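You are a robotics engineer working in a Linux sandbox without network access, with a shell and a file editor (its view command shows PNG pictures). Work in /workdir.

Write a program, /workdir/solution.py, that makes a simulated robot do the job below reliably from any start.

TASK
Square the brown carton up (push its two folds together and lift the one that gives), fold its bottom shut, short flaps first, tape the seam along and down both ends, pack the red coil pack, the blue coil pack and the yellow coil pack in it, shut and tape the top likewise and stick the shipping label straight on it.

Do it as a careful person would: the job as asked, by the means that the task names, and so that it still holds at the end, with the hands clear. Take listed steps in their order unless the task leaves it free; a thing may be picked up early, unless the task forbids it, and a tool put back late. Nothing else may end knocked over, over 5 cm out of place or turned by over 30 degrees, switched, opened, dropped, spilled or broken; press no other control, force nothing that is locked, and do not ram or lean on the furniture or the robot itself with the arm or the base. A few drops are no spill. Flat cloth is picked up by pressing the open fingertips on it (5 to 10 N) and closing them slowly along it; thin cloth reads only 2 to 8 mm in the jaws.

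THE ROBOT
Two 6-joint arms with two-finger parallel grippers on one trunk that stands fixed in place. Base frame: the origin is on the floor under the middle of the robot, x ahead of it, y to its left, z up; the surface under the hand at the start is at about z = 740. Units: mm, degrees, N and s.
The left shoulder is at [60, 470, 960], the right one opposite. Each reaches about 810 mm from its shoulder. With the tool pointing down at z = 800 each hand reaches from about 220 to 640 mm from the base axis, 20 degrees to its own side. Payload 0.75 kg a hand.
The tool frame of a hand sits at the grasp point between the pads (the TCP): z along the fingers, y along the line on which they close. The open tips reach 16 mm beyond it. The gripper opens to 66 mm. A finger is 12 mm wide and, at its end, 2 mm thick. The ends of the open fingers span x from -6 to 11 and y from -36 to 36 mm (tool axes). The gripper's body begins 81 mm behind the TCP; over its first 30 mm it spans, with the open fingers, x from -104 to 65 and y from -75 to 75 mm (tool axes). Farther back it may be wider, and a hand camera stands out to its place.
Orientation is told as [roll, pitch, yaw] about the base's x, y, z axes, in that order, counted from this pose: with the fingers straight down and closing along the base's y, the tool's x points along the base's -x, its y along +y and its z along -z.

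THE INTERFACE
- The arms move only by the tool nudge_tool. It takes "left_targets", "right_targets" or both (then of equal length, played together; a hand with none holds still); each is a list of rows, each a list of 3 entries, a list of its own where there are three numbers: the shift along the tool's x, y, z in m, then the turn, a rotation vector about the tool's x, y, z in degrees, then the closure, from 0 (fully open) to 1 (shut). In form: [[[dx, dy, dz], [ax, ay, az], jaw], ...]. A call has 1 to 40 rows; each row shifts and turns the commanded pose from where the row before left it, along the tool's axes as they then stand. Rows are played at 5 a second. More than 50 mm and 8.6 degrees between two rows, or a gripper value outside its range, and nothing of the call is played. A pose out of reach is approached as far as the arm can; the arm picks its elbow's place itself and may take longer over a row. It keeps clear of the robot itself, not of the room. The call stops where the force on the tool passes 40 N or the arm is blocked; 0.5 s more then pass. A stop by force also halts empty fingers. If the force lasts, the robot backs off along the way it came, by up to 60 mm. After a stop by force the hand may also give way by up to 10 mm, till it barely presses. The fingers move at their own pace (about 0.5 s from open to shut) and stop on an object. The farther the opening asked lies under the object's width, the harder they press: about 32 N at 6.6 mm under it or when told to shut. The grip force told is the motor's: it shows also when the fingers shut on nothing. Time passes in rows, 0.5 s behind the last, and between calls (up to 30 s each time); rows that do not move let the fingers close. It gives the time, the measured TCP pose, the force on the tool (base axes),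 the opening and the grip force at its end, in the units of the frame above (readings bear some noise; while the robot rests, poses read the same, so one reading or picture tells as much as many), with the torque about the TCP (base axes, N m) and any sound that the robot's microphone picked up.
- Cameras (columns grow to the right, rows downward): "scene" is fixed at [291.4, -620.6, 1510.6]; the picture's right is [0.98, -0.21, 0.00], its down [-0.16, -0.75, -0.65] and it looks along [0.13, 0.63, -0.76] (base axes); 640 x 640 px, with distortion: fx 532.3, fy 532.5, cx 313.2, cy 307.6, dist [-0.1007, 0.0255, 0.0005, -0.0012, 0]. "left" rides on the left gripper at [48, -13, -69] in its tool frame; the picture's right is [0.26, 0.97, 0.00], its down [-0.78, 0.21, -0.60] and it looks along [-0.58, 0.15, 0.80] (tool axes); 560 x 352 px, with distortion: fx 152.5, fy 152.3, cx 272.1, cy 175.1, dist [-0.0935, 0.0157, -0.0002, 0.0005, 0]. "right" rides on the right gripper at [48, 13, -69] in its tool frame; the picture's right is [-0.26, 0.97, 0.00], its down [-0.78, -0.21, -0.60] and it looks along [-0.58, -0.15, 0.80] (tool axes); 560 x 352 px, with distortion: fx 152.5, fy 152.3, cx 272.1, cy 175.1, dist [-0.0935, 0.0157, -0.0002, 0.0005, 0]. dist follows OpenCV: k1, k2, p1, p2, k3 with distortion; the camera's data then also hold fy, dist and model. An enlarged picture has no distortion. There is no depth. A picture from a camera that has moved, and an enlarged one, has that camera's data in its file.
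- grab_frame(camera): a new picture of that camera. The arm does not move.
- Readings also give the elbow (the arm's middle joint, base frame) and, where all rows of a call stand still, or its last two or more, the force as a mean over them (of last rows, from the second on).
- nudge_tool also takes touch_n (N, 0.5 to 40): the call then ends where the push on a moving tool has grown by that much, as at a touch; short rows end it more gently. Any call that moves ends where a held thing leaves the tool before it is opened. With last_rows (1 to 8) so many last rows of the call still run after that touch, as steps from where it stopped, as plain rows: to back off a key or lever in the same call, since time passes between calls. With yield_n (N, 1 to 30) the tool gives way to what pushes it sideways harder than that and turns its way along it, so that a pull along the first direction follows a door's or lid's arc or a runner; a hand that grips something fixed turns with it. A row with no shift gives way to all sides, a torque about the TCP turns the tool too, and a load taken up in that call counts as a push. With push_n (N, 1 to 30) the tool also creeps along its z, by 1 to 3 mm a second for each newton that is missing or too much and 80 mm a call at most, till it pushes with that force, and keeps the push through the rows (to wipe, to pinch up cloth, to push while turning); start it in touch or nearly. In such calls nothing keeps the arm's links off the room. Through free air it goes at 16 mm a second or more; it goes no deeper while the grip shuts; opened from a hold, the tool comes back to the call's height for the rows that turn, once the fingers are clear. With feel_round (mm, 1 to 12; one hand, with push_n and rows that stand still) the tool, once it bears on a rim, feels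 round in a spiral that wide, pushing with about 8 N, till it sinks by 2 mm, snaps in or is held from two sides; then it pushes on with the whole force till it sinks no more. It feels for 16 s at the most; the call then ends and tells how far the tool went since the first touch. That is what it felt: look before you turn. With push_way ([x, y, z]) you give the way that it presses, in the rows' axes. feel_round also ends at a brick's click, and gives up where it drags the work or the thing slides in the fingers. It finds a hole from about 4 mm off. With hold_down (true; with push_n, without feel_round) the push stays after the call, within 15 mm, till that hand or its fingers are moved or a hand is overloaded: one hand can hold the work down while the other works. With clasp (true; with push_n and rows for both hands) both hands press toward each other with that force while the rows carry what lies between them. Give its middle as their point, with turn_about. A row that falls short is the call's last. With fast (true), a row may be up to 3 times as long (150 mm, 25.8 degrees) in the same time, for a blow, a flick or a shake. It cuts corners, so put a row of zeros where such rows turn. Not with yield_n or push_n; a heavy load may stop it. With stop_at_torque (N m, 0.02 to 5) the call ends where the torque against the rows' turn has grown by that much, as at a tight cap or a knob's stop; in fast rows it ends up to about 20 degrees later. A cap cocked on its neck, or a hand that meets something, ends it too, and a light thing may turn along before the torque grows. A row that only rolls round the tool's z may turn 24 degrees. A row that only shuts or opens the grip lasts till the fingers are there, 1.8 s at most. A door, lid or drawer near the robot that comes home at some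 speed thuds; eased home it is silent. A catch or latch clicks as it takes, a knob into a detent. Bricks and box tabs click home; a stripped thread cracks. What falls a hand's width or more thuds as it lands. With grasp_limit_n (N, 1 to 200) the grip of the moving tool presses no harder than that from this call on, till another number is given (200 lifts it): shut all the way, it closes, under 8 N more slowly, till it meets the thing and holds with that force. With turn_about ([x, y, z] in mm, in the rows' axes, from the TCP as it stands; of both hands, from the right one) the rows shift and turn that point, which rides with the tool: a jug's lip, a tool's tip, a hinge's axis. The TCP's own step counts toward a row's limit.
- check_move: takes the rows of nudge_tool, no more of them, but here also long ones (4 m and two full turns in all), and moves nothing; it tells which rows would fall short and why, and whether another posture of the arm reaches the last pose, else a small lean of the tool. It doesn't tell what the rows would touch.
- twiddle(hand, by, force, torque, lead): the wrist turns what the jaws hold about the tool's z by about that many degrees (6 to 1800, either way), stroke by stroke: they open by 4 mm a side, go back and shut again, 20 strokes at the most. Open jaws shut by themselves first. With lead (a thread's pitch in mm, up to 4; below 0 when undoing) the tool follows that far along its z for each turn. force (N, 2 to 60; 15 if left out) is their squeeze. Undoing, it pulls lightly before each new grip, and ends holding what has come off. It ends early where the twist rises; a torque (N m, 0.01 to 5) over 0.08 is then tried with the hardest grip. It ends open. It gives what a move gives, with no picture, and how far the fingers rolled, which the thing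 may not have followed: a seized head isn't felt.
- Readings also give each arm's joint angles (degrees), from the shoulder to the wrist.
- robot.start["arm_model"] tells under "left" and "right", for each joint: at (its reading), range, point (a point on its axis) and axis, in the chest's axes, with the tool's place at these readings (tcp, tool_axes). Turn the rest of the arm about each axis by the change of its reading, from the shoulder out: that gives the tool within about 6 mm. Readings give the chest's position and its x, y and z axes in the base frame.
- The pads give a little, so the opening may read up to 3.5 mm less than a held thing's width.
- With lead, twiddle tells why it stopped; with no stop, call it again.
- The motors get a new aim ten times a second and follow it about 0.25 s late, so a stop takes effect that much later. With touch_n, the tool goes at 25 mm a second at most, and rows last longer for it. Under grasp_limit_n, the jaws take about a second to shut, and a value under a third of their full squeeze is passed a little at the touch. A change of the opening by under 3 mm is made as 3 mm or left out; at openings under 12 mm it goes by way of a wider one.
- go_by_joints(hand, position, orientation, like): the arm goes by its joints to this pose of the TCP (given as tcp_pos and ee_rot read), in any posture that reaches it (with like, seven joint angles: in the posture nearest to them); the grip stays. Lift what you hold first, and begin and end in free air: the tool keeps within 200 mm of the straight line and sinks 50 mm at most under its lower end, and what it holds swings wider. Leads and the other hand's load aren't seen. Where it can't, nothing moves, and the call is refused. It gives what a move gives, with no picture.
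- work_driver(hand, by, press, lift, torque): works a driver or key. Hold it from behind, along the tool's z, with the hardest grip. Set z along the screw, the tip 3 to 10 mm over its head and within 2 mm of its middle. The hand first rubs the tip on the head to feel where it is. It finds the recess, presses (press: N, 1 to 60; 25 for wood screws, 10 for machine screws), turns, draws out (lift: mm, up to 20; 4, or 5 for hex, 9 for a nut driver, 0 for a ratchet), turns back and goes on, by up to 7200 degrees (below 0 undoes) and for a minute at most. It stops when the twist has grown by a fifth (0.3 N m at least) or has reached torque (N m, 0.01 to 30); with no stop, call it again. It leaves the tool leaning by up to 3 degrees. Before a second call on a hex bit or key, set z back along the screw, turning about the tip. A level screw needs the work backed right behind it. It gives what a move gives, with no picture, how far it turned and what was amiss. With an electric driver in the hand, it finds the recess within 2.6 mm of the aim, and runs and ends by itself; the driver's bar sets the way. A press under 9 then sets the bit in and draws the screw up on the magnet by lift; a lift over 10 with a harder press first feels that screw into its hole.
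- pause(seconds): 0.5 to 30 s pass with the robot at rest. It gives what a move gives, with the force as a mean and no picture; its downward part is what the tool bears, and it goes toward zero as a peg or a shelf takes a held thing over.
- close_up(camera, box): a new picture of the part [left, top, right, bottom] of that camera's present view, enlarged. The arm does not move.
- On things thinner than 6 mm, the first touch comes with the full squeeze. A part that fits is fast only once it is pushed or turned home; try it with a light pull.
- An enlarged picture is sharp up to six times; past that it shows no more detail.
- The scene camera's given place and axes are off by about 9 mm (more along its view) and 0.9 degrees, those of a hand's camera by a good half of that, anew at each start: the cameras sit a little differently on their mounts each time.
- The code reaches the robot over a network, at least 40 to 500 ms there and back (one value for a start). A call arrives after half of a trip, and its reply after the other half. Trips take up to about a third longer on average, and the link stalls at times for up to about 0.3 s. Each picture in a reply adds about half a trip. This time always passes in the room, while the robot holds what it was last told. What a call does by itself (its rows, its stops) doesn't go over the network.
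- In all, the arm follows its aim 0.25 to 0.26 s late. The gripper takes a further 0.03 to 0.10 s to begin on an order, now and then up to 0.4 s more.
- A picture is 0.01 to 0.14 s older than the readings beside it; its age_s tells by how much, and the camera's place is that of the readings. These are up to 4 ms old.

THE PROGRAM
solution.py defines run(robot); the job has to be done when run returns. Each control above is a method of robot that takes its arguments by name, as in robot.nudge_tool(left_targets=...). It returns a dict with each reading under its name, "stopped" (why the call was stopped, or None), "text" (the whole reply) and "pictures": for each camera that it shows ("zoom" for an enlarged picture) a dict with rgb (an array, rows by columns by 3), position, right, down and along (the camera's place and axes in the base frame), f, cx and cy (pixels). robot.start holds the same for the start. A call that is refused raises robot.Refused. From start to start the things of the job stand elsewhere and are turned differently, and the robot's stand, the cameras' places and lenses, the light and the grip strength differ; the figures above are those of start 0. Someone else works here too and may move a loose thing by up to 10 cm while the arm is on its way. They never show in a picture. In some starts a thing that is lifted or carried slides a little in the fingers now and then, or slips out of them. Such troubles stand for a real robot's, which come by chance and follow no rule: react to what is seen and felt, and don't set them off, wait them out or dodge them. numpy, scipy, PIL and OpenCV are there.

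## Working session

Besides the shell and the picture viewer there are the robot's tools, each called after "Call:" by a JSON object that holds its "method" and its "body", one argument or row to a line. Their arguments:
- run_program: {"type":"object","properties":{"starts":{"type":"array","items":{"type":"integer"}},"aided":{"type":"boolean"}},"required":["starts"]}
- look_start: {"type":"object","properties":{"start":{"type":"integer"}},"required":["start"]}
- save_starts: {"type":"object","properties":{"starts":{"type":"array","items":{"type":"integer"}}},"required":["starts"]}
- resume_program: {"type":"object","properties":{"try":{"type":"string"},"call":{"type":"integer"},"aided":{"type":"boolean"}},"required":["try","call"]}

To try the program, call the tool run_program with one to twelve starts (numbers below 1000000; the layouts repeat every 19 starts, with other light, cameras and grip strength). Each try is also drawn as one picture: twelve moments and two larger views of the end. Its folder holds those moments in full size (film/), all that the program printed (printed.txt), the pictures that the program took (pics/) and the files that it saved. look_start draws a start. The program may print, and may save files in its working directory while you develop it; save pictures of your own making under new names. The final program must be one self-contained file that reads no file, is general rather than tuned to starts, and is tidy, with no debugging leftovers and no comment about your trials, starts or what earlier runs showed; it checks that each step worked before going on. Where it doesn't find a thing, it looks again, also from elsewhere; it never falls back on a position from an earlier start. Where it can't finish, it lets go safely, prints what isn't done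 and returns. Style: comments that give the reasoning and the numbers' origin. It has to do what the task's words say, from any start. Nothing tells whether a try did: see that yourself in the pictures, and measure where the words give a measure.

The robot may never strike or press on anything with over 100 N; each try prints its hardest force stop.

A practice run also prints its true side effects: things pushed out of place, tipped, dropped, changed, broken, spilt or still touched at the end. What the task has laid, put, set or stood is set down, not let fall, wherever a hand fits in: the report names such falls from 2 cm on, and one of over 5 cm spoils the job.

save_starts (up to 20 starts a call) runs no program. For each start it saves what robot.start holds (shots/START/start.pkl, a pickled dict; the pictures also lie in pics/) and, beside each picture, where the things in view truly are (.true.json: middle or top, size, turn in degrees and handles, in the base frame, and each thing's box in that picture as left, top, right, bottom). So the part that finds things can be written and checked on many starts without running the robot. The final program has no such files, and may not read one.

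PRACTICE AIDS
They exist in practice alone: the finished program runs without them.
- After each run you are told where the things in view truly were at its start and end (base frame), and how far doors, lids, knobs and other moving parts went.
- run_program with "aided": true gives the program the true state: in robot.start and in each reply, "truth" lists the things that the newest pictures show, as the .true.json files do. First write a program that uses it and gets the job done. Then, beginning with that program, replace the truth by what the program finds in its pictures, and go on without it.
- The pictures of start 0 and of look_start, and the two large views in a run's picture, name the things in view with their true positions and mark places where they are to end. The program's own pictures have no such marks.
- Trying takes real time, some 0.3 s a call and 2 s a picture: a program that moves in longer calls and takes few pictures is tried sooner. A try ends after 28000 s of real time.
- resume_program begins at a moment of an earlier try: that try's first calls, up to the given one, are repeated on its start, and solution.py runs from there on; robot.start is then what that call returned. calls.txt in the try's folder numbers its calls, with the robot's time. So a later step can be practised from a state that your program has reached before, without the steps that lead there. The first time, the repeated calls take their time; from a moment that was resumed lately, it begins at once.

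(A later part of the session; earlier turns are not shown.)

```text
truly, parts that move: brown carton left bottom flap turns from 90 (shut) to 0 (open) degrees: 0 at the start, 0 to 126.6 on the way, 89.7 at the end; brown carton front bottom flap turns from 90 (shut) to 0 (open) degrees: 0 at the start, -1.2 to 90.4 on the way, 90 at the end; brown carton left wall turns from 90 (shut) to 0 (open) degrees: 2 at the start, 2 to 135 on the way, 89.7 at the end; brown carton back bottom flap turns from 90 (shut) to 0 (open) degrees: 0 at the start, 0 to 90.3 on the way, 90 at the end; brown carton back wall turns from 90 (shut) to 0 (open) degrees: 178 at the start, 45 to 178 on the way, 90.3 at the end; brown carton left top flap turns from 90 (shut) to 0 (open) degrees: 0 at the start, -1.5 to 126.6 on the way, 89.8 at the end; brown carton right bottom flap turns from 90 (shut) to 0 (open) degrees: -0 at the start, -0 to 126 on the way, 89.7 at the end; brown carton front top flap turns from 90 (shut) to 0 (open) degrees: 0 at the start, -1 to 90.3 on the way, 90.1 at the end

start 2023: the program ran to its end; ended at 1125 s after 507 calls; force stops 0; side effects: order pack blue is still touched; picture: runs/110_start2023/film.png
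truly, at the start (base frame, mm): brown carton middle [396.0, -91.0, 742.0], turned -106.0 degrees; red coil pack middle [341.0, 333.0, 766.0], turned -84.0 degrees; brown carton inside top [353.0, -79.0, 818.0], turned -106.0 degrees; blue coil pack middle [347.0, 245.0, 766.0], turned -87.0 degrees; yellow coil pack middle [354.0, 157.0, 766.0], turned -84.0 degrees; shipping label middle [561.0, -331.0, 815.0], turned -116.0 degrees; brown carton back bottom flap middle [270.0, -212.0, 751.0], turned to 0.0 degrees (shut 90.0, open 0.0); brown carton front bottom flap middle [311.0, -67.0, 742.0], turned to 0.0 degrees (shut 90.0, open 0.0); brown carton back wall middle [356.0, -236.0, 751.0], turned to 178.0 degrees (shut 90.0, open 0.0); brown carton left bottom flap middle [324.0, -35.0, 748.0], turned to 0.0 degrees (shut 90.0, open 0.0); brown carton left wall middle [406.0, -57.0, 748.0], turned to 2.0 degrees (shut 90.0, open 0.0); brown carton right bottom flap middle [265.0, -247.0, 744.0], turned to -0.0 degrees (shut 90.0, open 0.0); brown carton right wall middle [347.0, -270.0, 744.0], turned to 2.0 degrees (shut 90.0, open 0.0); brown carton back top flap middle [442.0, -259.0, 751.0], turned to 0.0 degrees (shut 90.0, open 0.0); brown carton front top flap middle [482.0, -115.0, 742.0], turned to 0.0 degrees (shut 90.0, open 0.0); grey pack tray middle [347.0, 245.0, 747.0], turned -86.0 degrees
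truly, at the end (base frame, mm): brown carton middle [484.0, -138.0, 792.0], turned -90.0 degrees; red coil pack middle [413.0, -137.0, 766.0], turned -90.0 degrees; brown carton inside top [407.0, -138.0, 748.0], turned -90.0 degrees; blue coil pack middle [367.0, -327.0, 1059.0], turned -90.0 degrees; yellow coil pack middle [354.0, 157.0, 766.0], turned -84.0 degrees; shipping label middle [561.0, -331.0, 815.0], turned -116.0 degrees; brown carton right top flap middle [407.0, -250.0, 877.0], turned to -0.0 degrees (shut 90.0, open 0.0); brown carton left top flap middle [406.0, -27.0, 877.0], turned to 0.3 degrees (shut 90.0, open 0.0); brown carton back top flap middle [331.0, -139.0, 881.0], turned to 1.0 degrees (shut 90.0, open 0.0); brown carton front top flap middle [483.0, -138.0, 881.0], turned to 0.7 degrees (shut 90.0, open 0.0); brown carton right wall middle [407.0, -250.0, 792.0], turned to 89.9 degrees (shut 90.0, open 0.0); brown carton left wall middle [406.0, -26.0, 792.0], turned to 89.9 degrees (shut 90.0, open 0.0); brown carton back wall middle [330.0, -139.0, 792.0], turned to 90.1 degrees (shut 90.0, open 0.0); brown carton right bottom flap middle [407.0, -212.0, 745.0], turned to 89.8 degrees (shut 90.0, open 0.0); label feeder middle [584.0, -342.0, 777.0], turned -116.0 degrees; brown carton left bottom flap middle [406.0, -65.0, 745.0], turned to 89.8 degrees (shut 90.0, open 0.0)
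truly, parts that move: brown carton back bottom flap turns from 90 (shut) to 0 (open) degrees: 0 at the start, 0 to 90.3 on the way, 90 at the end; brown carton front bottom flap turns from 90 (shut) to 0 (open) degrees: 0 at the start, -1.2 to 90.4 on the way, 90.1 at the end; brown carton back wall turns from 90 (shut) to 0 (open) degrees: 178 at the start, 45 to 178 on the way, 90.1 at the end; brown carton left bottom flap turns from 90 (shut) to 0 (open) degrees: 0 at the start, 0 to 126.8 on the way, 89.8 at the end; brown carton left wall turns from 90 (shut) to 0 (open) degrees: 2 at the start, 2 to 135 on the way, 89.9 at the end; brown carton right bottom flap turns from 90 (shut) to 0 (open) degrees: -0 at the start, -0 to 126.6 on the way, 89.8 at the end; brown carton right wall turns from 90 (shut) to 0 (open) degrees: 2 at the start, 2 to 135 on the way, 89.9 at the end; brown carton back top flap turns from 90 (shut) to 0 (open) degrees: 0 at the start, -0.5 to 1.5 on the way, 1 at the end
pack the blue pack: the blue pack is not in the fingers as it should be
pack the blue pack: no clear way for the right arm
pack the blue pack: no clear way for the right arm
pack the blue pack: no clear way for the right arm
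pack the blue pack: no clear way for the right arm

start 2028: the program ran to its end; ended at 1707 s after 853 calls; force stops 1, the hardest at 40 N; side effects: none; picture: runs/110_start2028/film.png
truly, at the start (base frame, mm): brown carton middle [472.0, -173.0, 742.0], turned -104.0 degrees; red coil pack middle [475.0, 210.0, 766.0], turned -95.0 degrees; brown carton inside top [429.0, -163.0, 818.0], turned -104.0 degrees; blue coil pack middle [465.0, 122.0, 766.0], turned -97.0 degrees; yellow coil pack middle [455.0, 35.0, 766.0], turned -94.0 degrees; shipping label middle [682.0, -325.0, 815.0], turned -75.0 degrees; brown carton front bottom flap middle [386.0, -152.0, 742.0], turned to 0.0 degrees (shut 90.0, open 0.0); brown carton left bottom flap middle [398.0, -119.0, 748.0], turned to 0.0 degrees (shut 90.0, open 0.0); brown carton back bottom flap middle [351.0, -298.0, 751.0], turned to 0.0 degrees (shut 90.0, open 0.0); brown carton back wall middle [437.0, -319.0, 751.0], turned to 178.0 degrees (shut 90.0, open 0.0); brown carton left wall middle [481.0, -139.0, 748.0], turned to 2.0 degrees (shut 90.0, open 0.0); brown carton front top flap middle [559.0, -194.0, 742.0], turned to 0.0 degrees (shut 90.0, open 0.0); brown carton left top flap middle [563.0, -159.0, 748.0], turned to 0.0 degrees (shut 90.0, open 0.0); grey pack tray middle [465.0, 122.0, 747.0], turned -96.0 degrees; brown carton back top flap middle [523.0, -340.0, 751.0], turned to 0.0 degrees (shut 90.0, open 0.0); label feeder middle [708.0, -318.0, 777.0], turned -75.0 degrees
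truly, at the end (base frame, mm): brown carton middle [485.0, -125.0, 792.0], turned -39.0 degrees; shipping label middle [418.0, -212.0, 845.0], turned 51.0 degrees; brown carton back top flap middle [413.0, -215.0, 843.0], turned to 90.2 degrees (shut 90.0, open 0.0); brown carton right top flap middle [494.0, -231.0, 839.0], turned to 89.9 degrees (shut 90.0, open 0.0); brown carton back wall middle [389.0, -245.0, 792.0], turned to 90.4 degrees (shut 90.0, open 0.0); brown carton front top flap middle [461.0, -155.0, 843.0], turned to 90.2 degrees (shut 90.0, open 0.0); brown carton left top flap middle [380.0, -139.0, 839.0], turned to 89.9 degrees (shut 90.0, open 0.0); brown carton left wall middle [350.0, -115.0, 792.0], turned to 89.6 degrees (shut 90.0, open 0.0); grey pack tray middle [465.0, 122.0, 747.0], turned -96.0 degrees; blue work shirt middle [676.0, 238.0, 784.0], its own corners (two of the hem, then the upper outer ends) [[583.0, 230.0, 743.0], [686.0, 255.0, 742.0], [595.0, 114.0, 752.0], [608.0, 297.0, 741.0]], the middle of its top edge [784.0, 206.0, 745.0], 12% lying open; label feeder middle [708.0, -318.0, 777.0], turned -75.0 degrees; red tape gun middle [481.0, -611.0, 769.0], turned -84.0 degrees
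truly, parts that move: brown carton front bottom flap turns from 90 (shut) to 0 (open) degrees: 0 at the start, -1.3 to 90.3 on the way, 90 at the end; brown carton left bottom flap turns from 90 (shut) to 0 (open) degrees: 0 at the start, 0 to 126.5 on the way, 89.7 at the end; brown carton back bottom flap turns from 90 (shut) to 0 (open) degrees: 0 at the start, -0.3 to 90.3 on the way, 90 at the end; brown carton back wall turns from 90 (shut) to 0 (open) degrees: 178 at the start, 45 to 178 on the way, 90.4 at the end; brown carton left wall turns from 90 (shut) to 0 (open) degrees: 2 at the start, 2 to 135 on the way, 89.6 at the end; brown carton front top flap turns from 90 (shut) to 0 (open) degrees: 0 at the start, -0.9 to 90.3 on the way, 90.2 at the end; brown carton left top flap turns from 90 (shut) to 0 (open) degrees: 0 at the start, -1.8 to 126.6 on the way, 89.9 at the end; brown carton back top flap turns from 90 (shut) to 0 (open) degrees: 0 at the start, -2.2 to 90.3 on the way, 90.2 at the end
square the carton up: stopped in row 4 (left hand): the force on the tool passed its limit at 40 N (the readings are from after the stop); the commanded pose is now the measured one

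start 2029: the program ran to its end; ended at 1730 s after 775 calls; force stops 0; side effects: none; picture: runs/110_start2029/film.png
truly, at the start (base frame, mm): brown carton middle [369.0, -75.0, 742.0], turned -90.0 degrees; red coil pack middle [349.0, 328.0, 766.0], turned -89.0 degrees; brown carton inside top [324.0, -75.0, 818.0], turned -90.0 degrees; blue coil pack middle [349.0, 240.0, 766.0], turned -91.0 degrees; yellow coil pack middle [349.0, 152.0, 766.0], turned -88.0 degrees; shipping label middle [583.0, -285.0, 815.0], turned -90.0 degrees; grey pack tray middle [349.0, 240.0, 747.0], turned -90.0 degrees; blue work shirt middle [576.0, 338.0, 784.0], its own corners (two of the hem, then the upper outer ends) [[483.0, 330.0, 743.0], [586.0, 355.0, 742.0], [495.0, 214.0, 752.0], [508.0, 397.0, 741.0]], the middle of its top edge [684.0, 306.0, 745.0], 12% lying open; brown carton left bottom flap middle [284.0, -40.0, 748.0], turned to 0.0 degrees (shut 90.0, open 0.0); brown carton front bottom flap middle [280.0, -75.0, 742.0], turned to 0.0 degrees (shut 90.0, open 0.0); brown carton left wall middle [369.0, -40.0, 748.0], turned to 2.0 degrees (shut 90.0, open 0.0); brown carton left top flap middle [454.0, -40.0, 748.0], turned to 0.0 degrees (shut 90.0, open 0.0); brown carton back bottom flap middle [280.0, -225.0, 751.0], turned to 0.0 degrees (shut 90.0, open 0.0); brown carton back wall middle [369.0, -225.0, 751.0], turned to 178.0 degrees (shut 90.0, open 0.0); brown carton right bottom flap middle [284.0, -260.0, 744.0], turned to -0.0 degrees (shut 90.0, open 0.0); brown carton front top flap middle [458.0, -75.0, 742.0], turned to 0.0 degrees (shut 90.0, open 0.0)
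truly, at the end (base frame, mm): brown carton middle [499.0, -87.0, 792.0], turned -90.0 degrees; shipping label middle [386.0, -87.0, 845.0], turned -1.0 degrees; brown carton right top flap middle [423.0, -161.0, 839.0], turned to 89.8 degrees (shut 90.0, open 0.0); brown carton right wall middle [423.0, -199.0, 792.0], turned to 89.7 degrees (shut 90.0, open 0.0); brown carton back top flap middle [384.0, -88.0, 843.0], turned to 90.0 degrees (shut 90.0, open 0.0); brown carton front top flap middle [461.0, -87.0, 843.0], turned to 90.1 degrees (shut 90.0, open 0.0); blue work shirt middle [576.0, 338.0, 784.0], its own corners (two of the hem, then the upper outer ends) [[483.0, 330.0, 743.0], [586.0, 355.0, 742.0], [495.0, 214.0, 752.0], [508.0, 397.0, 741.0]], the middle of its top edge [684.0, 306.0, 745.0], 12% lying open; grey pack tray middle [349.0, 240.0, 747.0], turned -90.0 degrees; label feeder middle [609.0, -285.0, 777.0], turned -90.0 degrees; red tape gun middle [347.0, -507.0, 769.0], turned -89.0 degrees; brown carton back wall middle [346.0, -88.0, 792.0], turned to 90.3 degrees (shut 90.0, open 0.0); brown carton left top flap middle [422.0, -14.0, 839.0], turned to 89.8 degrees (shut 90.0, open 0.0); brown carton left wall middle [422.0, 24.0, 792.0], turned to 89.7 degrees (shut 90.0, open 0.0); grey work shirt middle [588.0, -571.0, 786.0], its own corners (two of the hem, then the upper outer ends) [[683.0, -613.0, 742.0], [654.0, -595.0, 741.0], [685.0, -532.0, 770.0], [683.0, -544.0, 744.0]], the middle of its top edge [530.0, -549.0, 820.0], 12% lying open
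truly, parts that move: brown carton left bottom flap turns from 90 (shut) to 0 (open) degrees: 0 at the start, 0 to 126.6 on the way, 89.7 at the end; brown carton front bottom flap turns from 90 (shut) to 0 (open) degrees: 0 at the start, -1.2 to 90.4 on the way, 90 at the end; brown carton left wall turns from 90 (shut) to 0 (open) degrees: 2 at the start, 2 to 135 on the way, 89.7 at the end; brown carton left top flap turns from 90 (shut) to 0 (open) degrees: 0 at the start, 0 to 126.4 on the way, 89.8 at the end; brown carton back bottom flap turns from 90 (shut) to 0 (open) degrees: 0 at the start, 0 to 90.3 on the way, 90 at the end; brown carton back wall turns from 90 (shut) to 0 (open) degrees: 178 at the start, 45 to 178 on the way, 90.3 at the end; brown carton right bottom flap turns from 90 (shut) to 0 (open) degrees: -0 at the start, -0 to 126.3 on the way, 89.7 at the end; brown carton front top flap turns from 90 (shut) to 0 (open) degrees: 0 at the start, -0.9 to 90.3 on the way, 90.1 at the end

start 2030: the program ran to its end; ended at 1602 s after 782 calls; force stops 0; side effects: none; picture: runs/110_start2030/film.png
truly, at the start (base frame, mm): brown carton middle [369.0, -25.0, 742.0], turned -90.0 degrees; red coil pack middle [349.0, 378.0, 766.0], turned -88.0 degrees; brown carton inside top [324.0, -25.0, 818.0], turned -90.0 degrees; blue coil pack middle [349.0, 290.0, 766.0], turned -91.0 degrees; yellow coil pack middle [349.0, 202.0, 766.0], turned -88.0 degrees; shipping label middle [583.0, -235.0, 815.0], turned -90.0 degrees; grey pack tray middle [349.0, 290.0, 747.0], turned -90.0 degrees; blue work shirt middle [575.0, 388.0, 784.0], its own corners (two of the hem, then the upper outer ends) [[483.0, 380.0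, 743.0], [586.0, 406.0, 742.0], [495.0, 264.0, 752.0], [508.0, 447.0, 741.0]], the middle of its top edge [684.0, 357.0, 745.0], 12% lying open; brown carton left bottom flap middle [284.0, 10.0, 748.0], turned to 0.0 degrees (shut 90.0, open 0.0); brown carton front bottom flap middle [280.0, -25.0, 742.0], turned to 0.0 degrees (shut 90.0, open 0.0); brown carton left wall middle [369.0, 10.0, 748.0], turned to 2.0 degrees (shut 90.0, open 0.0); brown carton back bottom flap middle [280.0, -175.0, 751.0], turned to 0.0 degrees (shut 90.0, open 0.0); brown carton back wall middle [369.0, -175.0, 751.0], turned to 178.0 degrees (shut 90.0, open 0.0); brown carton right bottom flap middle [284.0, -210.0, 744.0], turned to -0.0 degrees (shut 90.0, open 0.0); brown carton left top flap middle [454.0, 10.0, 748.0], turned to 0.0 degrees (shut 90.0, open 0.0); brown carton front top flap middle [458.0, -25.0, 742.0], turned to 0.0 degrees (shut 90.0, open 0.0)
truly, at the end (base frame, mm): brown carton middle [432.0, -9.0, 792.0], turned -49.0 degrees; shipping label middle [350.0, -84.0, 845.0], turned 40.0 degrees; brown carton right top flap middle [422.0, -115.0, 839.0], turned to 89.9 degrees (shut 90.0, open 0.0); grey pack tray middle [349.0, 290.0, 747.0], turned -90.0 degrees; brown carton right wall middle [447.0, -144.0, 792.0], turned to 89.7 degrees (shut 90.0, open 0.0); brown carton back top flap middle [345.0, -85.0, 843.0], turned to 90.1 degrees (shut 90.0, open 0.0); red tape gun middle [350.0, -453.0, 769.0], turned -89.0 degrees; blue work shirt middle [575.0, 388.0, 784.0], its own corners (two of the hem, then the upper outer ends) [[483.0, 380.0, 743.0], [586.0, 406.0, 742.0], [495.0, 264.0, 752.0], [508.0, 447.0, 741.0]], the middle of its top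 edge [684.0, 357.0, 745.0], 12% lying open; brown carton back wall middle [316.0, -109.0, 792.0], turned to 90.3 degrees (shut 90.0, open 0.0); brown carton front top flap middle [404.0, -34.0, 843.0], turned to 90.2 degrees (shut 90.0, open 0.0); label feeder middle [609.0, -235.0, 777.0], turned -90.0 degrees; grey work shirt middle [588.0, -521.0, 786.0], its own corners (two of the hem, then the upper outer ends) [[683.0, -562.0, 742.0], [654.0, -545.0, 741.0], [685.0, -481.0, 770.0], [683.0, -494.0, 744.0]], the middle of its top edge [530.0, -499.0, 820.0], 12% lying open; brown carton left top flap middle [326.0, -3.0, 839.0], turned to 89.9 degrees (shut 90.0, open 0.0); brown carton left wall middle [301.0, 26.0, 792.0], turned to 89.7 degrees (shut 90.0, open 0.0)
truly, parts that move: brown carton left bottom flap turns from 90 (shut) to 0 (open) degrees: 0 at the start, 0 to 127 on the way, 89.7 at the end; brown carton front bottom flap turns from 90 (shut) to 0 (open) degrees: 0 at the start, -1.3 to 90.3 on the way, 90 at the end; brown carton left wall turns from 90 (shut) to 0 (open) degrees: 2 at the start, 2 to 135 on the way, 89.7 at the end; brown carton back bottom flap turns from 90 (shut) to 0 (open) degrees: 0 at the start, -0.2 to 90.3 on the way, 90 at the end; brown carton back wall turns from 90 (shut) to 0 (open) degrees: 178 at the start, 45 to 178 on the way, 90.3 at the end; brown carton right bottom flap turns from 90 (shut) to 0 (open) degrees: -0 at the start, -0 to 126.7 on the way, 89.7 at the end; brown carton left top flap turns from 90 (shut) to 0 (open) degrees: 0 at the start, 0 to 126.8 on the way, 89.9 at the end; brown carton front top flap turns from 90 (shut) to 0 (open) degrees: 0 at the start, -0.4 to 90.3 on the way,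 90.2 at the end
```

```bash
cd /workdir && ls && wc -l parts/*.py && cat brief.sh
```

```text
__pycache__
brief.sh
build.sh
dry.py
dryall.sh
film.sh
job.py
last.sh
parts
pics
runs
shots
solution.py
src
start0
tmp
tools.py
   148 parts/10_geometry.py
   128 parts/20_arm.py
   149 parts/30_shapes.py
   318 parts/40_seeing.py
   124 parts/50_room.py
   312 parts/60_motion.py
   383 parts/70_poses.py
    87 parts/75_roller.py
   694 parts/80_job.py
  2343 total
#!/bin/bash
# brief.sh RUN : troubles of each start of a run
for d in /workdir/runs/$1*; do echo "== $(basename $d) $(grep -c '## check' $d/log.txt) steps, $(grep '## check' $d/log.txt | tail -1 | cut -d' ' -f3-5)"; grep "TROUBLE\|GAVE\|route ${T:+\\|tape \\[}" $d/log.txt | sed "s/the force on the tool passed its limit//; s/(the readings are from after the stop)//; s/; the commanded pose is now the measured one//" | cut -c1-${W:-260}; grep -A12 Traceback $d/printed.txt | tail -5; done
```

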